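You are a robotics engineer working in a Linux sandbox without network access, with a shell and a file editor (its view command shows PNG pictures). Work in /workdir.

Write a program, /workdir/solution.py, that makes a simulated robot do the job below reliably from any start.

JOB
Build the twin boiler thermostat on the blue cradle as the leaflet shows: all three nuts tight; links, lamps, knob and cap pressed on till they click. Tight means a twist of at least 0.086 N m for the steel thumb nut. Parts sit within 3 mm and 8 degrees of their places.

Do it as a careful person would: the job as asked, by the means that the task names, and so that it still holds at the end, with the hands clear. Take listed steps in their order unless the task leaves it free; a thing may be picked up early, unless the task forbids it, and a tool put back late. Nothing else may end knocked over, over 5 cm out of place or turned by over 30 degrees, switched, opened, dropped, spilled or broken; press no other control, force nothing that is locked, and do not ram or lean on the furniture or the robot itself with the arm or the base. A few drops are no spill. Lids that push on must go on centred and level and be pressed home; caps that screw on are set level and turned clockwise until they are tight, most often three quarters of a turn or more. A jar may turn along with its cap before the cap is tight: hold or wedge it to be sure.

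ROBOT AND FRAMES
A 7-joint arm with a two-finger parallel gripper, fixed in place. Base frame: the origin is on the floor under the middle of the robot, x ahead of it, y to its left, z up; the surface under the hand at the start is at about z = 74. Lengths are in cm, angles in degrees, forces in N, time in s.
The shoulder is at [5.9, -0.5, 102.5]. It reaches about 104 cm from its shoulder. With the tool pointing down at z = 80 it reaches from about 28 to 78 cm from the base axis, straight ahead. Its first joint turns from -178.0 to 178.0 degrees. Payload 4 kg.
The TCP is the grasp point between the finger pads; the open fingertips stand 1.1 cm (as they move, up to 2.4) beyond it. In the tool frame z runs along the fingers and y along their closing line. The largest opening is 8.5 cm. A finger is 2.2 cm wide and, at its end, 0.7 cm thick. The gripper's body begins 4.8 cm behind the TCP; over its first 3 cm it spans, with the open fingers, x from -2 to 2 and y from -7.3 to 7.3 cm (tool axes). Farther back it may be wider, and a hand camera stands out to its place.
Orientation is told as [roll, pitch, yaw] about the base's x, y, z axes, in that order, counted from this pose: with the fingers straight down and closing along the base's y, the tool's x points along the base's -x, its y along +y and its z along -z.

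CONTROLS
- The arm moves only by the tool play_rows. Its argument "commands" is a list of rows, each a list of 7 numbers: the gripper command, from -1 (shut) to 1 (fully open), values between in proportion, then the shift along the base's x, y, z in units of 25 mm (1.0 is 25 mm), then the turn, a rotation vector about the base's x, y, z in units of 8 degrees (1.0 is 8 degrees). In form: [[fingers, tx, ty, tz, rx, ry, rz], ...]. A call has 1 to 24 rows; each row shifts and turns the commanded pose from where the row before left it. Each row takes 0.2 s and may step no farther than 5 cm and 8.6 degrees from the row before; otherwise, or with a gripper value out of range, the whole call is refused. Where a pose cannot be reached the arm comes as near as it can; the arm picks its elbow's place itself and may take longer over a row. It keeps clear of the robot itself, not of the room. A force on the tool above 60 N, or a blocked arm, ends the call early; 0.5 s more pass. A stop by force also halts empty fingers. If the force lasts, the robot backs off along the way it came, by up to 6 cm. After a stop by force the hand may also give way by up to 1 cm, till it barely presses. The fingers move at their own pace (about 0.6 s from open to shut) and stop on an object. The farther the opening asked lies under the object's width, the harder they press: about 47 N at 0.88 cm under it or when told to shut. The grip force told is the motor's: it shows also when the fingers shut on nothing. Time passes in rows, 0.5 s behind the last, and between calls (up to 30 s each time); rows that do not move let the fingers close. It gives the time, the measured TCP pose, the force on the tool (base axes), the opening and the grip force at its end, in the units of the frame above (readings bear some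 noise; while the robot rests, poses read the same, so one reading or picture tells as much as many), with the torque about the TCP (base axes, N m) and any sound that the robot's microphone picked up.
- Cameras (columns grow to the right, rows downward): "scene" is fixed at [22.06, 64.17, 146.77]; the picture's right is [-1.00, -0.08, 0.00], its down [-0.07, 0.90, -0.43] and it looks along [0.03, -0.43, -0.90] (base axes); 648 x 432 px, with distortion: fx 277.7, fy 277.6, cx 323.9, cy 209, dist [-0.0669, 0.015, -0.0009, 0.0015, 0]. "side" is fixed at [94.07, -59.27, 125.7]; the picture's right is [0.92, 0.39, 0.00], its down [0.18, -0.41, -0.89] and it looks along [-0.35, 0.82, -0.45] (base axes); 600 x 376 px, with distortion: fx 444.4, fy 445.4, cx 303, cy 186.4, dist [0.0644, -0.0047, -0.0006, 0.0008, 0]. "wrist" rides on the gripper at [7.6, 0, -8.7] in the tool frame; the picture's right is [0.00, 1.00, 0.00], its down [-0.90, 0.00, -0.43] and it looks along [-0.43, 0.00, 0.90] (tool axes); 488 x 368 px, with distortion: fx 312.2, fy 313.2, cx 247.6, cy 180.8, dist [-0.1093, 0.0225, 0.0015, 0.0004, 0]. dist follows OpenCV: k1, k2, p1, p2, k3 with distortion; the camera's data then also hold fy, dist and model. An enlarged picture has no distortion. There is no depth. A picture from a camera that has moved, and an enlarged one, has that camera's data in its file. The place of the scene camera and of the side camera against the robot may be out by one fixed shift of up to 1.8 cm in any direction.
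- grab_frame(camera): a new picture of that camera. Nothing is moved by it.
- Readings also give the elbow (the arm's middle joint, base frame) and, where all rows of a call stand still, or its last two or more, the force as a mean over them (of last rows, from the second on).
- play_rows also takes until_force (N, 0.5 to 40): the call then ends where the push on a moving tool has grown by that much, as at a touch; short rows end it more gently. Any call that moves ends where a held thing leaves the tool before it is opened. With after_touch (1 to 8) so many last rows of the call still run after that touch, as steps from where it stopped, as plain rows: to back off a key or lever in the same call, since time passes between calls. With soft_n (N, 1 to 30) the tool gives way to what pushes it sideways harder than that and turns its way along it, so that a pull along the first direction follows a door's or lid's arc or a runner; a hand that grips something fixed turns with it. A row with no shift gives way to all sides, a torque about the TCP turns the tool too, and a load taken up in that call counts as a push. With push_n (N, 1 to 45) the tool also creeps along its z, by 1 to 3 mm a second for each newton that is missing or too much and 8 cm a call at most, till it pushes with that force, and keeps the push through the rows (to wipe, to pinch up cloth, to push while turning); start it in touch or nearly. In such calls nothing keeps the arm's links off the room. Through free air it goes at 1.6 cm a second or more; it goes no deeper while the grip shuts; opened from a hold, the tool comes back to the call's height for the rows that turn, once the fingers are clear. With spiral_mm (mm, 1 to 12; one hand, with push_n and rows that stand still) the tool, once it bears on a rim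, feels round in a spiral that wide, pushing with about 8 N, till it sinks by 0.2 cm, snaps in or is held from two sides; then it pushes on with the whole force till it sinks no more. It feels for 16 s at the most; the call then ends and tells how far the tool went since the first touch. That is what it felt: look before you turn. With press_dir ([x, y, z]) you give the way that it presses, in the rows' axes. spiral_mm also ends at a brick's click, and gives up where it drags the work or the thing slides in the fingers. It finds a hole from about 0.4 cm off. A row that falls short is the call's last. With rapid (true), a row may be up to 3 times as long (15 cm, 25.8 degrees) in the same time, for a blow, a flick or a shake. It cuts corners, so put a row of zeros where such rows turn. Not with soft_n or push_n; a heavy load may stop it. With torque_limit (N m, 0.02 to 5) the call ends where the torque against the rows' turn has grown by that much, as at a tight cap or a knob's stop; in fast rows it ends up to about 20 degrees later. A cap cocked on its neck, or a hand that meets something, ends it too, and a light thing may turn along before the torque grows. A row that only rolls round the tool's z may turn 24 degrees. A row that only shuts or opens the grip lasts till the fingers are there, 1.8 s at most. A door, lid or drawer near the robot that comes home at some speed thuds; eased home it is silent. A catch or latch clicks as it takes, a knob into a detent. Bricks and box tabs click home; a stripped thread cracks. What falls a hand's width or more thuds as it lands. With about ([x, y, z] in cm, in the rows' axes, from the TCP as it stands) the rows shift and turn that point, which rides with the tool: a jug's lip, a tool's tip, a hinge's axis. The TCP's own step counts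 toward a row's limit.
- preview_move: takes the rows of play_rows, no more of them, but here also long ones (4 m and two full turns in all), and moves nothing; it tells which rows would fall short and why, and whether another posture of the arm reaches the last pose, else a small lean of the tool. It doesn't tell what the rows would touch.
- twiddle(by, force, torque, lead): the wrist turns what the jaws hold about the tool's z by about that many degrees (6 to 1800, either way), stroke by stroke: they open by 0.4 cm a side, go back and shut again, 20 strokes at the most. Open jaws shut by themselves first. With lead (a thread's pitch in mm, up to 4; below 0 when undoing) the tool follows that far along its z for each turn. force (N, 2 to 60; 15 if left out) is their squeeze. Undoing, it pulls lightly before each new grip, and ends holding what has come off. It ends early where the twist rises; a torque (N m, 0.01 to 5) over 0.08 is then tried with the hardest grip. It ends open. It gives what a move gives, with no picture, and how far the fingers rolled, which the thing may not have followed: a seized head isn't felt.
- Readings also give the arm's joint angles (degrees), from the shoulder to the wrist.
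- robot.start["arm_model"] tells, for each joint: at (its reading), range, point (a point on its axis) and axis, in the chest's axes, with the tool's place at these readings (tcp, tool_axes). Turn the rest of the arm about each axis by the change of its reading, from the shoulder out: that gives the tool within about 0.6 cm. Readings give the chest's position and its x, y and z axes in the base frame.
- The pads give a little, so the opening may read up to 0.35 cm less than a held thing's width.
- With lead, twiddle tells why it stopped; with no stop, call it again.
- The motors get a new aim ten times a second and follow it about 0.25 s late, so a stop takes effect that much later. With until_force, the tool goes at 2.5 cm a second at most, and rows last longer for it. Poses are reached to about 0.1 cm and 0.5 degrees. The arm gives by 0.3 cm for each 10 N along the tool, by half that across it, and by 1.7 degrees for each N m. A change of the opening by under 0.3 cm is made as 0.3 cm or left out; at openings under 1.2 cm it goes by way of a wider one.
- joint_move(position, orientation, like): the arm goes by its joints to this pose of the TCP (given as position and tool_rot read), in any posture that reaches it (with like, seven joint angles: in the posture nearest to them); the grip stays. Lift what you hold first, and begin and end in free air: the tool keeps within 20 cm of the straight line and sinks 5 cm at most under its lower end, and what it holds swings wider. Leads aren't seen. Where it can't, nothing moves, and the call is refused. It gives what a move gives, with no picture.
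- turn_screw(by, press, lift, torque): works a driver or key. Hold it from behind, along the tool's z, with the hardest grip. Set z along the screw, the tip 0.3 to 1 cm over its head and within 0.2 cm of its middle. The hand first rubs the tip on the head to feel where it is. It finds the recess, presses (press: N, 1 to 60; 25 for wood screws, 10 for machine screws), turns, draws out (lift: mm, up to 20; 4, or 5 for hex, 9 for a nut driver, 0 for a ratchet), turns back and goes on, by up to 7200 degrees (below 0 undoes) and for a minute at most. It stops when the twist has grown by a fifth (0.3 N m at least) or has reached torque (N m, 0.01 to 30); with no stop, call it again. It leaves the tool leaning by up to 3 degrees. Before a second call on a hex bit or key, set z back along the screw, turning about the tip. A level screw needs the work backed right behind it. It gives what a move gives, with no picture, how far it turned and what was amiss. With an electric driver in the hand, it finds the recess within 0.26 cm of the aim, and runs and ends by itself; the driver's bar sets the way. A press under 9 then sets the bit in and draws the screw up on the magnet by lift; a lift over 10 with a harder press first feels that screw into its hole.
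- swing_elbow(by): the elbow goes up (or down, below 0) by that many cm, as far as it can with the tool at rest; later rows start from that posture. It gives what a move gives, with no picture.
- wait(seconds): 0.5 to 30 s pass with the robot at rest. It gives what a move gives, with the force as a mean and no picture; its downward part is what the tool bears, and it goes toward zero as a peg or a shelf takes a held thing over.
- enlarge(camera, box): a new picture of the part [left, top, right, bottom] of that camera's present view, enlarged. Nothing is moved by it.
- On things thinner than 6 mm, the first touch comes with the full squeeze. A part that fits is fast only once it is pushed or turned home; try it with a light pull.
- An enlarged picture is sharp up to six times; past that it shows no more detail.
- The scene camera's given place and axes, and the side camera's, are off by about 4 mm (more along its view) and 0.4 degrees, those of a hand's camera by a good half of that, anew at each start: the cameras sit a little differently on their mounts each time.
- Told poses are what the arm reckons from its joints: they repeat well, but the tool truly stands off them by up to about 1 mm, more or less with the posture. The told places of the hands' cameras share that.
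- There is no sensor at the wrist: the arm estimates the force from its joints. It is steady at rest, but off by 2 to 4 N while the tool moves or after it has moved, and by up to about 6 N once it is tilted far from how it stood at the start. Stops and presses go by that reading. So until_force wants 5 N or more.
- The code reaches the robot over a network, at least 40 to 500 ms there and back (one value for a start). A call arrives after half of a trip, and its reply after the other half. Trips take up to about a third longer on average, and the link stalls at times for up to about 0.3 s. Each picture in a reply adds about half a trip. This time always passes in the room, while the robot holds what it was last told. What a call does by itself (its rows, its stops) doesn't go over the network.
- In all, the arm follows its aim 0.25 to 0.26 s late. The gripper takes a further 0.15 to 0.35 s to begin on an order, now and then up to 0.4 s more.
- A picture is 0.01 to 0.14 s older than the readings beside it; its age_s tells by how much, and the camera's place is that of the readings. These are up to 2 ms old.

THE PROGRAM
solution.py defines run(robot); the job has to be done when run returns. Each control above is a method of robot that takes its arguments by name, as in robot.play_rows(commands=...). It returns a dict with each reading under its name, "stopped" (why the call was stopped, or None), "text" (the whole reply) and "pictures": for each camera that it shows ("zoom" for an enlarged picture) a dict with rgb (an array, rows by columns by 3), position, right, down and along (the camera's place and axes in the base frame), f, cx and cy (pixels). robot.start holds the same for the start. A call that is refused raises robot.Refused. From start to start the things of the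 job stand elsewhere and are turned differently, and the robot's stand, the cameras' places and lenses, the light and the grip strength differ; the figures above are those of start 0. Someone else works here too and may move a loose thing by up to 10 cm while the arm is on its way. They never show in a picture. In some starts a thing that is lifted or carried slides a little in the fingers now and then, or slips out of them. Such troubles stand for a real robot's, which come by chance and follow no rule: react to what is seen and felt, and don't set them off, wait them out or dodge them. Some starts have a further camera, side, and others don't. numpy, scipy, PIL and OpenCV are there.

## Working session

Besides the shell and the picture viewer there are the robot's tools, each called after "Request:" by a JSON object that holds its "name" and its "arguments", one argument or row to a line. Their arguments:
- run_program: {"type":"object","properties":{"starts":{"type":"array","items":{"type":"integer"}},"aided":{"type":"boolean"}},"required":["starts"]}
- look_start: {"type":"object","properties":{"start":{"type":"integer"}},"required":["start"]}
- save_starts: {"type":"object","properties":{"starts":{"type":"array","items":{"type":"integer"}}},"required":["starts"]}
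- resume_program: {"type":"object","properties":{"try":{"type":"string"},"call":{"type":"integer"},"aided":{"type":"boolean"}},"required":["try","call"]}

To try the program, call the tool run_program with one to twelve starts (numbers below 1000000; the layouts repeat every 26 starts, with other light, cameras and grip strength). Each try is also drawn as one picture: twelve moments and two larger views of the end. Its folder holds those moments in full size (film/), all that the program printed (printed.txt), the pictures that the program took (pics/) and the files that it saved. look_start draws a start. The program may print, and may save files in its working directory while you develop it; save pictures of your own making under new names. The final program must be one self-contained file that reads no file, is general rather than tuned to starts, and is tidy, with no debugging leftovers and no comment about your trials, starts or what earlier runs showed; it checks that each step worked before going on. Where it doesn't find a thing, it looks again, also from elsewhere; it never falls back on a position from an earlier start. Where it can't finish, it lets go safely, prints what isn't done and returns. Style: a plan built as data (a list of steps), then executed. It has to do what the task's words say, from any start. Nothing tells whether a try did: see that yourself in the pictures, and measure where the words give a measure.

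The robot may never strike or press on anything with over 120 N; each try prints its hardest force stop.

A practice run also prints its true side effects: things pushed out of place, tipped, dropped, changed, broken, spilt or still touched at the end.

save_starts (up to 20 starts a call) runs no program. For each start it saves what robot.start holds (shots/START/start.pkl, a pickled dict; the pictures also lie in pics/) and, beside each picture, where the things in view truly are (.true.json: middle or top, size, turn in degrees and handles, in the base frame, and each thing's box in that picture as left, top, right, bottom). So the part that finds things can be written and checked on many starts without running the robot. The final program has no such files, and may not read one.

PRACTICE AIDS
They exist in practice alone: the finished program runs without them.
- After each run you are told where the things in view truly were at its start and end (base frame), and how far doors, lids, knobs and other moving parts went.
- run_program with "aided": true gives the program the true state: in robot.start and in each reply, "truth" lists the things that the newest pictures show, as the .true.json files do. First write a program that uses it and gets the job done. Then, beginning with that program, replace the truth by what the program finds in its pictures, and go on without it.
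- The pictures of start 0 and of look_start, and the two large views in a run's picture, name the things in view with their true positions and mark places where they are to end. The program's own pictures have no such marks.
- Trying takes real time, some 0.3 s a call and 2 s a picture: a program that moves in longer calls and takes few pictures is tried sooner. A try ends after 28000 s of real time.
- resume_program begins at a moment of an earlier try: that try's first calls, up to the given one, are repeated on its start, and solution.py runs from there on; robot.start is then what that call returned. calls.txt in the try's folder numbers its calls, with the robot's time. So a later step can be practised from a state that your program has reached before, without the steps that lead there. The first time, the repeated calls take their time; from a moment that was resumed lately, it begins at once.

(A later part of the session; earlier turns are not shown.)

```bash
cd /workdir && cat src/c1_vision.py src/c2_finding.py
```

```text
# ---------------------------------------------------------------------------------------------
# Pictures, and fitting shapes to their edges
# ---------------------------------------------------------------------------------------------
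# A colour runs from a pale to a deep tint, each the logarithm of red and of blue over green,
# and has a range of log brightness.
COLOURS = {
    "bench": ((-0.1, -0.17), (-0.25, -0.3), 3.7, 5.2), "blue": ((-0.15, 0.15), (-0.55, 0.45), 3.5, 5.1),
    "navy": ((-0.03, 0.27), (-0.55, 0.8), 3.7, 5.3), "red": ((0.6, -0.14), (1.4, -0.35), 3.9, 5.1),
    "wood": ((0.25, -0.36), (0.38, -0.6), 3.8, 5.3), "white": ((0, 0), (0.05, -0.05), 4.7, 5.6),
    "steel": ((0, 0), (0.1, -0.03), 4.3, 5.6), "dark": ((-0.02, -0.02), (0.02, 0), 3.5, 4.9),
    "black": ((0.03, -0.03), (0.35, -0.08), 2.5, 4.2), "brass": ((0.06, -0.45), (0.2, -1.2), 3.6, 5.4),
    "copper": ((0.25, -0.33), (0.5, -0.6), 3.9, 5.2), "pink": ((0.28, 0.03), (0.58, 0.12), 4.1, 5.3),
    "cream": ((0.04, -0.17), (0.1, -0.3), 4.5, 5.5), "brown": ((0.22, -0.18), (0.55, -0.38), 3.9, 5.0),
    "orange": ((0.48, -0.52), (0.85, -1.2), 4.0, 5.2), "green": ((-0.45, -0.38), (-1.1, -0.8), 4.3, 5.4),
}
USUAL_BENCH = (-0.17, -0.26)


def tones(rgb):
    red, green, blue = np.moveaxis(np.log(rgb + np.float32(8)), -1, 0)
    return np.stack([red - green, blue - green, (red + green + blue) / 3], -1)


def colour_cast(rgb):
    """How far the bench's green is off its usual tone."""
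    pixels = tones(rgb).reshape(-1, 3)
    off = pixels[pixels[:, 2] > 4.2, :2] - USUAL_BENCH
    near = np.linalg.norm(off, axis=1) < 0.15
    return np.median(off[near], axis=0) if near.sum() > 1000 else np.zeros(2)


class Sight:
    """A picture without distortion, with the pose of its camera (right, down, along)."""

    def __init__(self, picture, camera, cover=(), cast=(0, 0)):
        self.rgb = picture["rgb"]
        self.tones = tones(cv2.GaussianBlur(self.rgb.astype(np.float32), (0, 0), 0.7)) - np.float32([*cast, 0])
        self.f, self.centre = picture["f"], np.array([picture["cx"], picture["cy"]])
        self.size = np.array(self.rgb.shape[1::-1])
        self.camera, self.cover = camera, list(cover)
        self.matrix = np.array([[self.f, 0, picture["cx"]], [0, self.f, picture["cy"]], [0, 0, 1]]) @ inv(camera)[:3]
        self.layers = {}
        self.open = np.ones(self.rgb.shape[:2], bool)
        for shape, T in self.cover:
            self.open &= ~grown(silhouette(self, shape.solids, T), 3)
        self.unexplained = self.open.astype(np.float32)

    @property
    def eye(self):
        return self.camera[:3, 3]

    def depth(self, points):
        return (np.asarray(points) - self.eye) @ self.camera[:3, 2]

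    def project(self, points):
        points = np.asarray(points)
        if not points.size:
            return points[..., :2]
        return cv2.perspectiveTransform(points.reshape(1, -1, 3), self.matrix).reshape(*points.shape[:-1], 2)

    def shows(self, points, border=2):
        pixels = self.project(points)
        return ((pixels >= border) & (pixels < self.size - 1 - border)).all(-1)

    def rays(self, pixels):
        flat = (np.asarray(pixels, float) - self.centre) / self.f
        return np.concatenate([flat, np.ones_like(flat[..., :1])], -1) @ self.camera[:3, :3].T

    def on_level(self, pixels, z):
        rays = self.rays(pixels)
        return self.eye + rays * ((z - self.eye[2]) / np.minimum(rays[..., 2], -1e-3))[..., None]

    def likeness(self, colour):
        """How like that colour each pixel is, from 0 to 1."""
        if colour not in self.layers:
            pale, deep, darkest, brightest = map(np.float32, COLOURS[colour])
            tint, light = self.tones[..., :2] - pale, self.tones[..., 2]
            nearest = (tint @ (deep - pale) / norm(deep - pale) ** 2).clip(0, 1)[..., None] * (deep - pale)
            slack = 0.04 + 0.09 * np.linalg.norm(pale + nearest, axis=-1)
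            misfit = ((tint - nearest) ** 2).sum(-1) / slack ** 2 + ((light - light.clip(darkest, brightest)) / 0.15) ** 2
            glare = (light > 5.35) * (colour in ("brass", "copper", "cream"))
            self.layers[colour] = np.maximum(1 / (1 + (misfit / 3) ** 3), 0.55 * glare).astype(np.float32)
        return self.layers[colour]

    def read(self, layer, points):
        """A layer's values where rows of points show; zero outside the picture."""
        return cv2.remap(layer, self.project(points.astype(np.float32)), None, cv2.INTER_LINEAR)

    def evidence(self, colour):
        """What speaks for (above 0) or against something new of that colour at each pixel."""
        return self.unexplained * (self.likeness(colour) - np.float32(0.35))

    def gradients(self, level):
        """Colour gradients as (cos, sin) of the doubled angle times the squared strength."""
        if level not in self.layers:
            image = self.rgb.astype(np.float32)
            for _ in range(level):
                image = cv2.pyrDown(image)
            image = cv2.GaussianBlur(image, (0, 0), 0.6 if level else 1.0)
            scale = 1 / np.sqrt(cv2.GaussianBlur(image, (0, 0), 4) + 15)
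            gx, gy = (cv2.Scharr(image, -1, *d) * scale / 32 for d in ((1, 0), (0, 1)))
            self.layers[level] = np.dstack([(gx * gx - gy * gy).sum(2), 2 * (gx * gy).sum(2)])
        return self.layers[level]

    def edge_strength(self, pixels, normals, level):
        """The strength (0 to 1) of an edge across each normal, at rows of pixels, one for each normal."""
        found = cv2.remap(self.gradients(level), (pixels / 2 ** level).astype(np.float32), None, cv2.INTER_LINEAR)
        nx, ny = normals.T.astype(np.float32)
        across = found[..., 0] * (nx * nx - ny * ny) + found[..., 1] * (2 * nx * ny)
        strength = np.sqrt(np.maximum(2 * across - np.hypot(found[..., 0], found[..., 1]), 0))
        return strength / (strength + 0.35)

    def nearest_edges(self, pixels, normals, width, level):
        """The offset (pixels) along each normal of the likeliest edge, and its strength."""
        steps = np.arange(-int(2 * width) - 1, int(2 * width) + 2)
        line = self.edge_strength(pixels + 2 ** level * steps[:, None, None] * normals, normals, level).T
        left, mid, right, steps = line[:, :-2], line[:, 1:-1], line[:, 2:], steps[1:-1]
        worth = np.where((mid >= left) & (mid > right), mid * np.exp(-0.5 * (steps / width) ** 2), 0)
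        rows, best = np.arange(len(mid)), worth.argmax(1)
        left, mid, right = left[rows, best], mid[rows, best], right[rows, best]
        fine = np.clip(0.5 * (left - right) / np.minimum(left - 2 * mid + right, -1e-6), -0.5, 0.5)
        return (steps[best] + fine) * 2 ** level, np.where(worth[rows, best] > 0, mid, 0)


def unhidden(points, sight, others):
    seen = sight.shows(points)
    for shape, T in list(others) + sight.cover:
        if seen.any():
            seen[seen] = ~shape.hides(T, points[seen], sight.eye)
    return seen


Outline = namedtuple("Outline", "points pixels normals slopes weight")


def outline(shape, T, sight, others=(), count=500):
    """Points on the visible edges; slopes tell how a point's shift moves it along its normal."""
    a, b, n1, n2 = shape.edges.transpose(1, 0, 2)
    to_eye = apply(inv(T), sight.eye) - a
    front1, front2 = (n1 * to_eye).sum(1) > 0, (n2 * to_eye).sum(1) > 0
    weight = np.where(front1 != front2, shape.rim_weight, shape.face_weight * front1)
    edge = np.flatnonzero(weight)
    a, b = apply(T, a[edge]), apply(T, b[edge])
    span = sight.project(b) - sight.project(a)
    length = np.minimum(np.linalg.norm(span, axis=1), 3000)
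    ends = np.cumsum(length)
    marks = np.arange(1.0, ends[-1], np.clip(ends[-1] / (2 * count), 2.5, 12))
    k = np.searchsorted(ends, marks)
    share = 1 - (ends[k] - marks) / length[k]
    points = a[k] + share[:, None] * (b - a)[k]
    seen = unhidden(points, sight, [(shape, T)] + list(others))
    k, points = k[seen], points[seen]
    pixels, normals = sight.project(points), unit(span[k]) @ [[0, 1], [-1, 0]]
    slopes = np.c_[sight.f * normals, -(normals * (pixels - sight.centre)).sum(1)]
    slopes = slopes @ sight.camera[:3, :3].T / sight.depth(points)[:, None]
    return Outline(points, pixels, normals, slopes, weight[edge[k]])


def surface(shape, T, sight, others=()):
    """Points (own frame) spread over what shows of a shape, and their colours; also the share that shows."""
    points, normals, colours = shape.skin
    facing = (unit(apply(inv(T), sight.eye) - points) * normals).sum(1) * (0.7 + 0.3 * normals @ T[2, :3])
    facing = facing > np.arange(len(points)) % 10 / 10 + 0.05
    points, colours = points[facing], colours[facing]
    seen = unhidden(apply(T, points), sight, [(shape, T)] + list(others))
    return points[seen], colours[seen], seen.mean()


def colour_match(sight, points, colours):
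    """The sum of the likenesses, for each row of points."""
    return sum(sight.read(sight.likeness(c), points[:, colours == c]).sum(1) for c in set(colours))


# How far a pose may be off: shifts (cm) along the axes, then turns (degrees) about them.
Leeway = namedtuple("Leeway", "sigma axes", defaults=[np.eye(3)])
Fit = namedtuple("Fit", "pose quality support shown information")


def search_pose(shape, T, sights, leeway, others=(), rounds=5):
    """Finds the pose roughly, by drawing poses and narrowing in on those that match best."""
    dice, sigma, pivot = np.random.default_rng(1), np.array(leeway.sigma, float), apply(T, shape.middle)
    mean, spread = np.zeros(6), np.eye(6)
    for _ in range(rounds):
        now = stepped(T, mean * sigma, leeway.axes, pivot)[0]
        views = [(s, outline(shape, now, s, others, 150), *surface(shape, now, s, others)[:2]) for s in sights]
        views = [view for view in views if len(view[1].points) > 5 and len(view[2]) > 5]
        if not views:
            break
        for _ in range(2):
            draws = dice.multivariate_normal(mean, spread, 200)
            poses = stepped(T, draws * sigma, leeway.axes, pivot)
            edges, colour = 0, 0
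            for sight, rim, points, colours in views:
                pixels = sight.project(apply(poses @ inv(now), rim.points))
                blur = min(np.median(pixels.std(0)) / 2, np.ptp(rim.pixels, axis=0).min() / 12)
                level = int(np.log2(np.clip(blur, 1, 8)))
                edges += sight.edge_strength(pixels, rim.normals, level) @ rim.weight
                colour += colour_match(sight, apply(poses, points), colours)
            worth = (edges / sum(v[1].weight.sum() for v in views) + colour / sum(len(v[2]) for v in views)
                     - 0.004 * (draws ** 2).sum(1))
            best = draws[np.argsort(-worth)[:20]]
            spread = 0.7 * (best - mean).T @ (best - mean) / len(best) + 0.15 * spread
            mean = best.mean(0)
    return stepped(T, mean * sigma, leeway.axes, pivot)[0]


def fit_pose(shape, T, sights, leeway, others=(), start=None):
    """Settles the pose on the nearest edges, within the leeway about T; it may start from elsewhere."""
    pivot, prior = apply(T, shape.middle), np.diag(1 / np.array(leeway.sigma, float) ** 2)
    now, information = T if start is None else start, np.zeros((6, 6))
    for width in (4, 3, 2, 2, 1.5):
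        rows = []
        middle = apply(now, shape.middle)
        for sight in sights:
            rim = outline(shape, now, sight, others)
            if len(rim.points) > 5:
                scale = sight.f / sight.depth(middle)
                level = int(width * scale > 150)
                offsets, strength = sight.nearest_edges(rim.pixels, rim.normals, width, level)
                blur = np.hypot(0.3 * width * 2 ** level, 0.008 * scale)
                slopes = np.c_[rim.slopes @ leeway.axes,
                               np.radians(np.cross(rim.points - middle, rim.slopes)) @ leeway.axes]
                rows.append(np.c_[slopes / blur, offsets / blur, strength, rim.weight])
        if not rows:
            return Fit(T, 0.0, 0.0, 0.0, information)
        slopes, (offsets, strength, weight) = np.vstack(rows)[:, :6], np.vstack(rows)[:, 6:].T
        gone = np.r_[(middle - pivot) @ leeway.axes, turn_between(T, now) @ leeway.axes]
        trust = strength ** 2 * weight * min(1, 60 / weight.sum())
        step = np.zeros(6)
        for _ in range(5):
            weighted = slopes.T * trust / (1 + ((offsets - slopes @ step) / 1.5) ** 2) ** 2
            information = weighted @ slopes
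            step = np.linalg.solve(information + prior, weighted @ offsets - prior @ gone)
        now = stepped(now, step, leeway.axes, middle)[0]
    support = weight @ (np.minimum(strength / 0.5, 1) / (1 + ((offsets - slopes @ step) / 2) ** 4)) / weight.sum()
    faces = [(s, *surface(shape, now, s, others)) for s in sights]
    colour = sum(np.sum(colour_match(s, apply(now, p)[None], c)) for s, p, c, _ in faces)
    colour /= max(sum(len(face[1]) for face in faces), 1)
    return Fit(now, float(np.sqrt(support * colour)), support, max(face[3] for face in faces), information)


def find_pose(shape, T, sights, leeway, others=()):
    return fit_pose(shape, T, sights, leeway, others, search_pose(shape, T, sights, leeway, others))


def camera_error(shots):
    """The hand camera's true pose in its told frame, from where pictures show the open pads."""
    sights = [Sight(picture, inv(tool) @ camera_pose(picture)) for picture, tool in shots]
    seen = find_pose(Shape(pads(OPEN)), np.eye(4), sights, Leeway([0.25, 0.25, 0.3, 0.1, 0.03, 0.15]))
    return inv(sights[0].camera) @ inv(seen.pose) @ sights[0].camera


# ---------------------------------------------------------------------------------------------
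# Finding things in a set of pictures
# ---------------------------------------------------------------------------------------------
FOUND = 0.33
BENCH_SIDE = 42
LYING = ("control", "limiter", "sleeve")
RACK_HOLES = {"green lamp": [(-12, 6.18)], "red lamp": [(-8, 6.18)], "sleeve": [(-3.6, 0.98), (0.8, 0.98)],
              "control": [(5.8, 6.18), (11.6, 6.18)], "limiter": [(5.8, 6.18), (11.6, 6.18)]}


def silhouette(sight, solids, T):
    mask = np.zeros(sight.size[::-1], np.uint8)
    for solid in solids:
        points = apply(T, solid.points)
        if sight.depth(points).min() > 0.5:
            cv2.fillConvexPoly(mask, cv2.convexHull(sight.project(points).round().astype(np.int32)), 1)
    return mask


def grown(mask, pixels):
    return cv2.dilate(mask, np.ones((2 * pixels + 1,) * 2, np.uint8)) > 0


def fringe(sight, thing):
    """By how many pixels a thing's outline may be off."""
    return int(np.clip(0.12 * sight.f / max(sight.depth(thing.middle), 5), 2, 8))


def strike_off(sight, thing):
    """Marks the pixels that a thing accounts for."""
    for colour in {solid.colour for solid in thing.shape.solids}:
        mask = silhouette(sight, [s for s in thing.shape.solids if s.colour == colour], thing.pose)
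        if mask.any():
            mask = grown(mask, fringe(sight, thing))
            sight.unexplained[mask & (sight.likeness(colour) > 0.3) if thing.kind.decks else mask] = 0


@functools.lru_cache(maxsize=None)
def plan_view(name, k):
    """A resting thing from above, about the middle of its main colour: pose, points, colours and a ring round it."""
    shape, T = SHAPES[name], rests(name)[k].pose
    points, normals, colours = shape.skin
    eye = np.array([3.0, -8.0, 45.0])
    points = apply(T, points)
    share = (colours[:, None] == colours).mean(1)
    seen = (unit(eye - points) * (normals @ T[:3, :3].T)).sum(1) * share / share.max() > np.arange(len(points)) % 20 / 20
    seen = np.flatnonzero(seen & ~shape.hides(T, points, eye) & (points[:, 2] < 12))[:50]
    points, colours = points[seen], colours[seen]
    main = shape.solids[0].colour if shape.solids[0].colour in colours else colours[0]
    anchor = points[colours == main].mean(0) * [1, 1, 0]
    corners = apply(T, shape.points)
    corners = corners[corners[:, 2] < 12]
    corners = corners[cv2.convexHull(corners[:, :2].astype(np.float32), returnPoints=False).ravel()]
    corners = np.vstack([corners, corners[:1]])
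    way = np.r_[0, np.linalg.norm(np.diff(corners[:, :2], axis=0), axis=1).cumsum()]
    ring = np.array([np.interp(np.linspace(0, way[-1], 30, endpoint=False), way, c) for c in corners.T]).T
    ring += unit(np.cross(np.roll(ring, -1, axis=0) - np.roll(ring, 1, axis=0), Z)) * (0.3 + 0.04 * shape.radius)
    return moved(T, -anchor), points - anchor, colours, main, ring[~shape.hides(T, ring, eye)] - anchor


def spots(sights, colour, z, size, step):
    """Places at height z where the pictures show patches of a colour that are about that size."""
    found = []
    for sight in sights:
        blur = 0.5 * size * sight.f / (sight.eye[2] - z)
        patches = cv2.blur(sight.likeness(colour) * sight.unexplained, (int(3 * blur) + 1,) * 2)
        skip = int(blur / 4) + 1
        found.append(sight.on_level(np.argwhere(patches[::skip, ::skip] > 0.25)[:, ::-1] * skip, z))
    found = np.concatenate(found)
    found = found[np.unique((found[:, :2] / step).round() @ [1, 1e4], return_index=True)[1]]
    return found[np.abs(np.linalg.norm((found - SHOULDER)[:, :2], axis=1) - 65) < 40][:30000]


def hunches(name, sights, things, fallen, near):
    """Rough poses at which the pictures show a thing's colours: a few for each of the likeliest places."""
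    shape, kind = SHAPES[name], KINDS[name]
    decks = [(TABLE, None)] + [(t.pose[2, 3] + z, t) for t in things for z in t.kind.decks if kind.pinches]
    poses, scores = [], []
    for k in range(len(rests(name)) if fallen else 2 if name in LYING else 1):
        rest, points, colours, main, ring = plan_view(name, k)
        key, step = points[colours == main], max(0.25, shape.radius / 10)

        layers = [{c: s.evidence(c) for c in {*colours}} for s in sights]

        def score(seeds, yaw):
            inside, outside = (np.float32(seeds)[:, None] + np.float32(apply(turn(Z, yaw), p)) for p in (points, ring))
            total, views = np.zeros(len(seeds)), np.ones(len(seeds))
            for s, layer in zip(sights, layers):
                k = s.shows(seeds, -s.f * shape.radius / 40)
                if k.any():
                    total[k] += sum(s.read(layer[c], inside[k][:, colours == c]).sum(1) for c in layer) / len(points)
                    total[k] -= s.read(layer[main], outside[k]).clip(0).mean(1)
                    views[k] += s.read(s.unexplained, inside[k]).mean(1)
            return total / np.sqrt(views)

        seeds = []
        for level, deck in decks:
            found = spots(sights, main, level + key[:, 2].mean(), key[:, :2].std(0).min(), step) * [1, 1, 0] + level * Z
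            seeds.append(found if deck is None else found[deck.shape.distance(apply(inv(deck.pose), found)) < 0.2])
        seeds = np.concatenate(seeds)
        for t in things if kind.pinches else ():
            seeds = seeds[t.shape.distance(apply(inv(t.pose), seeds + 0.15 * Z)) > 0]
        seeds = seeds if near is None else seeds[np.linalg.norm((seeds - near)[:, :2], axis=1) < shape.radius + 1]
        period = 360 if abs(rest[2, 2]) < 0.99 or not kind.pinches else 360 / kind.fold if kind.fold else 1
        yaws = [yaw for yaw in np.arange(0, period, 8 if shape.radius > 8 else 20)
                if len(seeds) and (kind.pinches or abs(wrap(yaw + 90 - BENCH_SIDE)) < 70)]
        if len(seeds) > 400:
            seeds = seeds[np.argsort(-np.maximum.reduce([score(seeds, yaw) for yaw in yaws[::2]]))[:400]]
        for yaw in yaws:
            worth = score(seeds, yaw)
            for i in np.argsort(-worth)[:40]:
                if worth[i] > -0.05:
                    poses.append(moved(turn(Z, yaw) @ rest, seeds[i]))
                    scores.append(worth[i])
    poses = np.array([poses[i] for i in np.argsort(scores)[::-1]]).reshape(-1, 4, 4)
    places = apply(poses, shape.middle[None])[:, 0] / min(shape.radius, 6)
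    looks = np.c_[poses[:, :3, 2], poses[:, 2, :2] ** 2, poses[:, :3, 0] * (kind.fold == 1)]
    chosen = []
    for i, most in zip(spaced(places, 0.9, 4), (7, 2, 2, 1)):
        here = np.linalg.norm(places - places[i], axis=1) < 0.45
        chosen += list(poses[here][spaced(looks[here], 0.7, most)])
    docked = [rack.pose @ shift(x, 0, z) @ turn(Z, yaw) for rack in things if rack.name == "rack"
              for x, z in RACK_HOLES.get(name, ()) for yaw in (range(0, 360 // kind.fold, 45) if kind.fold else [0])]
    return chosen + [T for T in docked if any(
        s.read(s.evidence(shape.solids[0].colour), apply(T, shape.skin[0])[None]).clip(0).mean() > 0.02 for s in sights)]


def best_views(shape, T, sights, most=3):
    """The sharpest pictures of a thing, one from each place."""
    points = apply(T, shape.skin[0][:60])[None]
    worth = [s.read(s.open.astype(np.float32), points).mean() ** 2 * s.f / s.depth(points[0]).mean() for s in sights]
    ranked = [sights[i] for i in np.argsort(worth)[::-1] if worth[i] > 0.1 * max(worth)]
    return [ranked[i] for i in spaced(np.array([s.eye for s in ranked]), 1, most)]


def standing_out(thing, sights):
    """Near 1 where a thing covers something new, and has the bench or known things all round it."""
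    inside, around = [], []
    for sight in sights:
        mask = silhouette(sight, thing.shape.solids, thing.pose)
        core, near, far = (grown(mask, k * fringe(sight, thing)) for k in range(3))
        inside.append(sight.unexplained[core & sight.open])
        around.append(np.maximum(sight.likeness("bench"), 1 - sight.unexplained)[far & ~near & sight.open])
    inside, around = np.concatenate(inside), np.concatenate(around)
    return float(np.sqrt(inside.mean() * around.mean())) if len(inside) and len(around) else 0.0


def find(name, sights, things, fallen=False, near=None):
    """The best matches for a kind of thing among what the known things leave unexplained."""
    shape, kind = SHAPES[name], KINDS[name]
    reach, lean = 0.3 + shape.radius / 10, 6 if name in LYING[:2] else 1.0 if kind.pinches else 0.1
    widest = [s for s in sights if not any(o.f < s.f and norm(o.eye - s.eye) < 1 for o in sights)]
    matches = []
    for T in hunches(name, widest, things, fallen, near):
        views = best_views(shape, T, sights)
        leeway = Leeway([reach, reach, 0.15 + lean / 12, lean, lean, 12 if kind.fold or T[2, 2] < 0.9 else 0.01])
        fit = find_pose(shape, T, views, leeway, bodies(things))
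        if fit.quality > 0.2:
            matches.append(fit._replace(quality=fit.quality * standing_out(Thing(name, fit.pose), views)))
    return sorted(matches, key=lambda fit: -fit.quality)
```

```bash
cd /workdir && cat src/d_arm.py src/e_planning.py src/f_plan.py
```

```text
# ---------------------------------------------------------------------------------------------
# The arm
# ---------------------------------------------------------------------------------------------
UPPER_ARM, FOREARM, HAND = 42.08, 31.44, 30.95
SHOULDER = np.array([6.0, 0.0, 102.5])
DOWN = turn(Y, 180)
OPEN = 8.5


class Trouble(Exception):
    """Something did not go as it should; the step may be tried again."""


def camera_pose(picture):
    axes = np.array([picture["right"], picture["down"], picture["along"]]).T
    return pose(Rotation.from_matrix(axes).as_matrix(), picture["position"])


def tool_pose(reply):
    return pose(Rotation.from_euler("xyz", reply["tool_rot"], degrees=True).as_matrix(), reply["position"]) @ DOWN


def posture(T):
    """The arm's posture, with the elbow straight above, for one tool pose or for many.

    It gives the wrist's distance from the shoulder, the forearm's heading and pitch, and the
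    three angles of the wrist.
    """
    x, y, z = np.moveaxis(T[..., :3, 3] - HAND * T[..., :3, 2] - SHOULDER, -1, 0)
    pan, span = np.arctan2(y, x), np.sqrt(x * x + y * y + z * z)
    bend = np.arccos(np.clip((span ** 2 + FOREARM ** 2 - UPPER_ARM ** 2) / (2 * span * FOREARM), -1, 1))
    pitch = np.arctan2(np.hypot(x, y), z) + bend
    outward = np.cos(pan)[..., None] * T[..., 0, :3] + np.sin(pan)[..., None] * T[..., 1, :3]
    side = np.cos(pan)[..., None] * T[..., 1, :3] - np.sin(pan)[..., None] * T[..., 0, :3]
    under = np.cos(pitch)[..., None] * outward - np.sin(pitch)[..., None] * T[..., 2, :3]
    along = np.sin(pitch)[..., None] * outward + np.cos(pitch)[..., None] * T[..., 2, :3]
    angles = [pan, pitch, np.arctan2(side[..., 2], under[..., 2]), np.arccos(np.clip(along[..., 2], -1, 1)),
              np.arctan2(-along[..., 1], along[..., 0])]
    return span, np.degrees(np.stack(angles, -1))


def orientation(angles):
    pan, pitch, roll, bend, spin = angles
    return (turn(Z, pan) @ turn(Y, pitch) @ turn(Z, roll) @ turn(Y, bend) @ turn(Z, spin + 180))[:3, :3]


def strain(T):
    """Zero for easy postures, rising toward the arm's limits, and infinite beyond them."""
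    span, angles = posture(T)
    roll, bend, spin = np.moveaxis(np.abs(angles[..., 2:]), -1, 0)
    nearness = np.stack([(span - 69) / 4.1, (36 - span) / 6, (roll - 60) / 60, (30 - bend) / 20,
                         (bend - 100) / 12, (spin - 135) / 30]).clip(0)
    return np.where(nearness.max(0) > 1, np.inf, (nearness ** 2).sum(0))


class Arm:
    """Moves the tool along poses, and keeps the last readings."""

    def __init__(self, robot):
        self.robot, self.reply = robot, robot.start
        self.aim, self.opening = self.tool, OPEN

    @property
    def tool(self):
        return tool_pose(self.reply)

    @property
    def width(self):
        return self.reply["width"]

    def call(self, control, **arguments):
        self.reply = getattr(self.robot, control)(**arguments)
        return self.reply

    def play(self, rows, **options):
        """Plays rows of (shift, rotation vector), and tells why they were stopped, if they were."""
        fingers = float(np.clip(2 * self.opening / OPEN - 1, -1, 1))
        commands = [[fingers, *(np.asarray(row) / [2.5, 2.5, 2.5, 8, 8, 8]).tolist()] for row in rows]
        for first in range(0, len(commands), 24):
            if self.call("play_rows", commands=commands[first:first + 24], **options)["stopped"]:
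                break
        return self.reply["stopped"]

    def follow(self, poses, stride=3.5, **options):
        rows = []
        for T in poses:
            leg = np.r_[T[:3, 3] - self.aim[:3, 3], turn_between(self.aim, T)]
            count = int(max(norm(leg[:3]) / stride, norm(leg[3:]) / 8)) + 1
            rows += [leg / count] * count
            self.aim = T
        stopped = self.play(rows, **options)
        if stopped or distance(self.tool, self.aim) > 0.6 or norm(turn_between(self.tool, self.aim)) > 2:
            self.aim = self.tool
        return stopped

    def settle(self, T, within=0.04):
        """Brings the measured pose to T, by adding to the aim what it still lacks."""
        for _ in range(4):
            lack, twist = T[:3, 3] - self.tool[:3, 3], turn_between(self.tool, T)
            if norm(lack) < within and norm(twist) < 8 * within:
                break
            self.follow([moved(spun(self.aim, twist, self.aim[:3, 3]), lack)], stride=1.5)

    def grip(self, opening):
        self.opening = float(np.clip(opening, 0, OPEN))
        self.play([np.zeros(6)] * 2)


class Eye:
    """The camera on the hand."""

    def __init__(self, arm):
        self.arm, self.lens = arm, arm.robot.start["pictures"]["wrist"]
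        self.mount = inv(arm.tool) @ camera_pose(self.lens)
        self.error, self.cast = np.eye(4), np.zeros(2)

    def shoot(self, box=(0, 0, 1, 1)):
        """A picture of a part of the view, given in shares of its width and height."""
        box = np.round(np.tile(self.lens["rgb"].shape[1::-1], 2) * box).astype(int)
        picture = self.arm.robot.enlarge(camera="wrist", box=box.tolist())["pictures"]["zoom"]
        return picture, self.arm.tool, self.arm.width

    def develop(self, shot):
        picture, tool, width = shot
        return Sight(picture, camera_pose(picture) @ self.error,
                     [(hand_shape(round(width, 1), with_wrist=False), tool)], self.cast)

    def calibrate(self, shots):
        self.error = camera_error([(picture, tool) for picture, tool, _ in shots[:4]])
        self.cast = colour_cast(np.concatenate([picture["rgb"] for picture, _, _ in shots]))

    def look_at(self, shape, T, margin=1.0):
        """An enlarged picture of a shape."""
        seen = apply(inv(self.arm.tool @ self.mount @ self.error) @ T, shape.points)
        flat = seen[:, :2] / seen[:, 2:].clip(2)
        flat = flat / (1 + 0.1 * (flat ** 2).sum(1, keepdims=True).clip(0, 1))
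        size = np.array(self.lens["rgb"].shape[1::-1])
        shares = ((self.lens["f"] * flat + [self.lens["cx"], self.lens["cy"]]) / size).clip(0, 1)
        half = np.clip((np.ptp(shares, axis=0) / 2 + margin * self.lens["f"] / seen[:, 2].mean() / size).max(), 0.12, 0.5)
        centre = ((shares.min(0) + shares.max(0)) / 2).clip(half, 1 - half)
        return self.develop(self.shoot(np.r_[centre - half, centre + half]))

    def viewpoint(self, bearing, radius, height, lean):
        """The tool pose that has the camera there, leaning outward from straight down."""
        R = turn(Z, bearing + 180) @ turn(Y, angle(self.mount[:3, 2], Z) + lean) @ DOWN
        camera = apply(turn(Z, bearing), [radius, 0, 0]) + [*SHOULDER[:2], height]
        return moved(R, camera - apply(R, self.mount[:3, 3]))


# ---------------------------------------------------------------------------------------------
# Choosing grips, places to regrip, and routes
# ---------------------------------------------------------------------------------------------
SPARE = 1.0          # how much wider than a thing the fingers open round it
REGRIP = 6.0         # the cost of putting a thing down to take it anew
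Grips = namedtuple("Grips", "poses widths costs")


@functools.lru_cache(maxsize=None)
def swept_hand(width):
    """The room that the hand takes as it shuts on that width."""
    reach = shift(z=fingertip(width) - fingertip(width + SPARE))
    return Shape([s.placed(reach) for s in fingers(width + SPARE) + pads(width + SPARE)] + pads(width) + WRIST)


@functools.lru_cache(maxsize=None)
def feelers(shape):
    """A few points of the hand that stand for all of it in a quick test, the foremost first."""
    points = np.vstack([shape.points, shape.wire[shape.wire[:, 2] > -2]])
    points = points[np.argsort(-points[:, 2] - 0.7 * np.abs(points[:, 0]), kind="stable")]
    return points[spaced(points * np.where(points[:, 2:] > -2, 1, 0.4), 0.6, 110)].astype(np.float32)


def blocked(hand, poses, obstacles, room):
    """For many tool poses, a quick test of whether the hand runs into something."""
    hit = np.zeros(len(poses), bool)
    for shape, T in obstacles:
        near = ~hit & (np.linalg.norm(poses[:, :3, 3] - apply(T, shape.middle), axis=1) < shape.radius + 12)
        points = apply((inv(T) @ poses[near]).astype(np.float32), feelers(hand))
        close = ((points > shape.low - room) & (points < shape.high + room)).all(-1)
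        if close.any():
            close[close] = shape.distance(points[close]) < room
            hit[near] = close.any(1)
    return hit


def bites(face, tool, centre):
    """Places of the pad's tip (across, along) on a face, each with the cost of its hold."""
    axes = [np.linspace(a, b, int((b - a) / 0.12) + 1) for a, b in face]
    x, _, z = ((np.array(list(itertools.product(*axes))) - face.mean(1)) @ tool).T
    weight = ((centre - face.mean(1)) @ tool)[[0, 2]]
    for across in (0, -0.6, 0.6, -2, 2, -4, 4, -8, 8):
        band = np.abs(x - across) < 1.1
        for along in z[band].min() + np.array([0.4, 0.6, 0.8, 1.0, 1.3, 1.7, 2.2, 2.8, 3.4]) if band.any() else ():
            out_x, out_z = np.abs(x - across) - 0.61, z - along + 0.49
            depth = 0.49 - np.hypot(out_x.clip(0), out_z.clip(0)) - np.maximum(out_x, out_z).clip(None, 0)
            if depth.max() > 0.3 and along < z[band].max() + 0.9:
                touch = np.c_[x, z][depth > 0]
                spread = 0.15 + norm(touch.std(0))
                yield across, along, (0.4 / depth.max() + 0.3 / spread + 0.25 * norm(touch.mean(0) - weight) / spread
                                      + abs(touch[:, 0].mean() - across))


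@functools.lru_cache(maxsize=None)
def grips(name):
    """All ways to hold a thing, as tool poses in its frame; its twins give the rest."""
    found = []
    for axis, width, face in KINDS[name].pinches:
        closing, poses, costs = Y if axis is None else axis, [], []
        for tilt in range(-180, 180, 15):
            along = apply(turn(closing, tilt), -Z)
            tool = np.c_[np.cross(closing, along), closing, along]
            for across, depth, cost in bites(face, tool, mass_centre(name)):
                poses.append(pose(tool, face.mean(1) + tool @ [across, 0, depth - fingertip(width)]))
                costs.append(cost)
        for spin in range(0, 360 // len(twins(name)), 15 if axis is None else 180):
            middle = shift(*face.mean(1))
            turned = middle @ turn(Z, spin) @ inv(middle) @ np.array(poses)
            free = ~blocked(hand_shape(width + 0.3), turned, [(SHAPES[name], np.eye(4))], 0.03)
            found.append((turned[free], np.full(free.sum(), width), np.array(costs)[free]))
    return Grips(*map(np.concatenate, zip(*found)))


def efforts(name, held, at, obstacles, lean=None):
    """The cost, by twin and grip, of holding a thing at a pose; a seat allows the tool a given lean."""
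    tools = (at @ twins(name))[:, None] @ held.poses
    tilt = np.degrees(np.arccos(np.clip(-tools[..., 2, 2], -1, 1)))
    cost = np.where(tilt < (lean or 76), (tilt / (lean / 2 if lean else 50)) ** 2, np.inf)
    for width in set(held.widths):
        hand, live = swept_hand(width), np.isfinite(cost) & (held.widths == width)
        poses = tools[live]
        extra = 2 * strain(poses)
        extra[(poses[:, 2, :3] @ hand.points.T).min(1, initial=9) + poses[:, 2, 3] < TABLE + 0.1] = np.inf
        free = np.isfinite(extra)
        extra[free] += np.where(blocked(hand, poses[free], obstacles, 0.08), np.inf, 0)
        cost[live] += extra
    return cost


def room(shape, T, obstacles, far=1.0):
    """The least room round a shape at a pose."""
    far = min(far, lowest(shape, T) - TABLE)
    for obstacle in obstacles:
        far = gap((shape, T), obstacle, far) if far > 0 else far
    return far


def crowding(tool, width, obstacles, stroke):
    """The exact cost of what stands near the hand, as it comes along its axis and leaves upward."""
    least = 0.4
    for T in (tool, tool @ shift(z=-1.5), tool @ shift(z=-4), moved(tool, 1.5 * Z), moved(tool, stroke * Z)):
        least = room(swept_hand(width), T, obstacles, least)
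        if least < 0.08 or not np.isfinite(strain(T)):
            return np.inf
    return 3 * (0.4 - least)


# A place to put a thing: its pose, how far above it the thing starts to meet what is there,
# how far the tool may lean, and the cost of what is still to do from there.
Place = namedtuple("Place", "pose stroke lean onward holder", defaults=[None, 0.0, None])


def stations(thing, things, bench):
    """Free places on the bench and in the rack where a thing can be let go."""
    name, shape, others = thing.name, thing.shape, bodies(things, [thing])
    grid = np.array([(x, y, TABLE + 0.15) for x in range(-20, 90, 2) for y in range(-30, 90, 2)], float)
    inside = np.array([cv2.pointPolygonTest(bench, (x, y), True) for x, y, _ in grid])
    grid, inside = grid[inside > 0], inside[inside > 0]
    free = np.min([s.distance(apply(inv(T), grid)) for s, T in others] + [inside + 2], axis=0)
    worth = np.minimum(free, shape.radius + 6) - 0.12 * np.abs(np.linalg.norm((grid - SHOULDER)[:, :2], axis=1) - 56)
    grid = grid[np.argsort(-worth)]
    places = []
    for x, y, _ in grid[spaced(grid, 5, 6 if shape.radius > 8 else 2)]:
        for rest in (rest.pose for rest in rests(name) if rest.steadiness > 14):
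            for yaw in range(0, 360 // len(twins(name)) if abs(rest[2, 2]) > 0.99 else 360, 15 if shape.radius > 8 else 30):
                T = turn(Z, yaw) @ rest
                T = moved(T, [x, y, TABLE] - apply(T, shape.middle) * [1, 1, 0])
                corners = apply(T, shape.points[::4])
                if (min(gap((shape, T), other, 1.5) for other in others) > 1.2
                        and all(cv2.pointPolygonTest(bench, (a, b), True) > -2 for a, b, _ in corners)):
                    places.append(Place(T, 0.0))
    for rack in (t for t in things if t.name == "rack"):
        for x, z in RACK_HOLES.get(name, ()):
            for yaw in range(0, 360 // len(twins(name)), 90):
                T = rack.pose @ shift(x, 0, z) @ turn(Z, yaw)
                if room(shape, moved(T, 0.5 * Z), bodies(things, [thing, rack])) > 0.3:
                    places.append(Place(T, rack.pose[2, 3] + 6.18 - lowest(shape, T), holder=rack))
    return places


class Prospects:
    """Where a thing can go next on its way to a seat, and what each grip is worth for that."""

    def __init__(self, thing, things, seat, detours):
        self.thing, self.obstacles, self.grips = thing, bodies(things, [thing]), grips(thing.name)
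        self.places = [seat] * bool(seat) + detours
        self.costs = np.array([
            efforts(thing.name, self.grips, p.pose, self.obstacles if p is seat else bodies([p.holder] * bool(p.holder)), p.lean).min(0)
            for p in self.places]).reshape(-1, len(self.grips.costs))
        detour = np.arange(len(self.places)) >= bool(seat)
        self.onward = np.array([0.0 if p is seat else np.inf if seat else 0.0 if p.holder else 1.5 for p in self.places])
        for _ in range(4 * bool(seat)):
            self.onward[detour] = REGRIP + (self.costs[detour] + self.grips.costs + self.worth()).min(1)

    def worth(self):
        return (self.costs + self.onward[:, None]).min(0, initial=np.inf)

    def best_place(self, grip, width, hints=None):
        """The cheapest place for the thing held like this, as (cost, place, the thing's pose there)."""
        name, held = self.thing.name, Grips(grip[None], np.array([width]), None)
        hints = self.onward if hints is None else hints + self.onward
        best, tries = (np.inf, None, None), 0
        for k in np.argsort(hints):
            place = self.places[k]
            if hints[k] >= best[0] or tries > 12:
                break
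            costs = efforts(name, held, place.pose, [], place.lean and place.lean + 10)[:, 0] + self.onward[k]
            for twin in np.argsort(costs):
                if costs[twin] < best[0]:
                    T, tries = place.pose @ twins(name)[twin], tries + 0.25
                    cost = costs[twin] + crowding(T @ grip, width, self.obstacles, place.stroke + 1.5)
                    best = min(best, (cost, place, T), key=lambda option: option[0])
        return best

    def best_grip(self, stroke, shunned=()):
        """The cheapest way to take the thing, as (cost, grip, width)."""
        thing, held = self.thing, self.grips
        now = efforts(thing.name, held, thing.pose, self.obstacles) + held.costs
        hopes = now + self.worth()
        best, verdicts, checks = (np.inf, None, None), {}, 0
        for twin, g in zip(*np.unravel_index(np.argsort(hopes, axis=None)[:6000], hopes.shape)):
            if hopes[twin, g] >= best[0] - 0.2 or checks > (150 if np.isfinite(best[0]) else 1500):
                break
            grip, width = twins(thing.name)[twin] @ held.poses[g], held.widths[g]
            if verdicts.get(g) == np.inf or any(norm(turn_between(thing.pose @ grip, T)) < 12 for T in shunned):
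                continue
            cost, checks = now[twin, g] + crowding(thing.pose @ grip, width, self.obstacles, stroke), checks + 1
            if cost < best[0] and g not in verdicts:
                fits = gap((hand_shape(width + 0.3), grip), (thing.shape, np.eye(4))) > 0.03
                verdicts[g] = self.best_place(grip, width, self.costs[:, g])[0] if fits else np.inf
            if cost < best[0]:
                best = min(best, (cost + verdicts[g], grip, width), key=lambda option: option[0])
        return best


def wrist_path(poses):
    """Tool poses, a row apart, that take the wrist and its joints evenly through the given poses."""
    def coordinates(T):
        x, y, z = T[:3, 3] - HAND * T[:3, 2] - SHOULDER
        return np.r_[np.hypot(x, y), z, posture(T)[1]]

    path = []
    for A, B in zip(poses, poses[1:]):
        a, b = coordinates(A), coordinates(B)
        count = int(max(norm(A[:3, 3] - B[:3, 3]) / 3, np.abs(a - b).max() / 7)) + 1
        for radius, z, *angles in np.linspace(a, b, count + 1)[1:-1]:
            R = orientation(angles)
            path.append(pose(R, SHOULDER + apply(turn(Z, angles[0]), [radius, 0, z]) + HAND * R[:, 2]))
        path.append(B)
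    return path


def raised(T, height):
    """The tool pose with its TCP at least that high, drawn in as far as the arm's reach asks."""
    T = moved(T, max(height - T[2, 3], 0) * Z)
    wrist = T[:3, 3] - HAND * T[:3, 2] - SHOULDER
    beyond = norm(wrist[:2]) - np.sqrt(max(72 ** 2 - wrist[2] ** 2, 30 ** 2))
    return moved(T, -max(beyond, 0) * unit(wrist * [1, 1, 0]))


def route(start, goal, movers, obstacles):
    """A clear way for the tool, as low as may be. Movers are (shape, pose on the tool) pairs."""
    def margin(T, far):
        return min(room(shape, T @ on_tool, obstacles, far) for shape, on_tool in movers)

    def drawn_in(T, by):
        return moved(T, -by * unit((T[:3, 3] - SHOULDER) * [1, 1, 0]))

    ends = [(T, margin(T, 2.0)) for T in (start, goal)]
    for height, inward in itertools.product(TABLE + np.array([0, 12, 15, 18, 21, 24, 28, 33]), (0, 6, 14)):
        high = [raised(T, height) for T in (start, goal)]
        path = wrist_path([start, high[0], *(drawn_in(T, inward) for T in high if inward), high[1], goal])
        needs = [min([2.0] + [m - 0.1 + 0.15 * norm(T[:2, 3] - end[:2, 3]) for end, m in ends]) for T in path]
        if all(margin(T, 2.0) >= need for T, need in zip(path, needs)):
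            return path
    raise Trouble("there is no clear way for the hand")


# ---------------------------------------------------------------------------------------------
# The leaflet's steps. A seat is a part's pose on its holder; the stroke is how far above the
# seat the two begin to meet.
# ---------------------------------------------------------------------------------------------
Step = namedtuple("Step", "label part holder seat stroke finish")
PLAN = [
    Step("back plate", "plate", "cradle", shift(0, 0, 6.02), 0.7, "set"),
    Step("left sleeve", "sleeve", "back plate", shift(-2.9, 0, -4.228), 5.2, "set"),
    Step("right sleeve", "sleeve", "back plate", shift(2.9, 0, -4.228), 5.2, "set"),
    Step("left gland", "gland", "back plate", shift(-9.235, 0, 0.972) @ turn(Z, 180), 1.45, "set"),
    Step("right gland", "gland", "back plate", shift(9.235, 0, 0.972), 1.45, "set"),
    Step("left terminal block", "terminal", "back plate", shift(-7.54, 0, 0.972), 0.55, "set"),
    Step("right terminal block", "terminal", "back plate", shift(7.54, 0, 0.972), 0.55, "set"),
    Step("left link", "link", "left terminal block", shift(0, 0, 1.8), 0.8, "press"),
    Step("right link", "link", "right terminal block", shift(0, 0, 1.8), 0.8, "press"),
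    Step("control thermostat", "control", "back plate", shift(-2.9, 0, 1.852), 4.95, "set"),
    Step("safety limiter", "limiter", "back plate", shift(2.9, 0, 1.852), 4.95, "set"),
    Step("clamp bar", "bar", "back plate", shift(0, 0, 4.452), 3.45, "set"),
    Step("middle nut", "nut", "back plate", shift(0, 0, 5.242), 0.87, "screw"),
    Step("hood", "hood", "back plate", shift(0, 0, 0.972), 6.95, "set"),
    Step("left nut", "nut", "hood", shift(-5.71, 0, 5.6), 0.83, "screw"),
    Step("right nut", "nut", "hood", shift(5.71, 0, 5.6), 0.83, "screw"),
    Step("green lamp", "green lamp", "hood", shift(-8.2, 0, 5.6), 1.0, "press"),
    Step("red lamp", "red lamp", "hood", shift(8.2, 0, 5.6), 1.0, "press"),
    Step("knob", "knob", "hood", shift(-2.9, 0, 5.7), 1.25, "press"),
    Step("reset cap", "cap", "hood", shift(2.9, 0, 5.7), 1.15, "press"),
]
LEAN = {"set": 50, "press": 20, "screw": 5}
```

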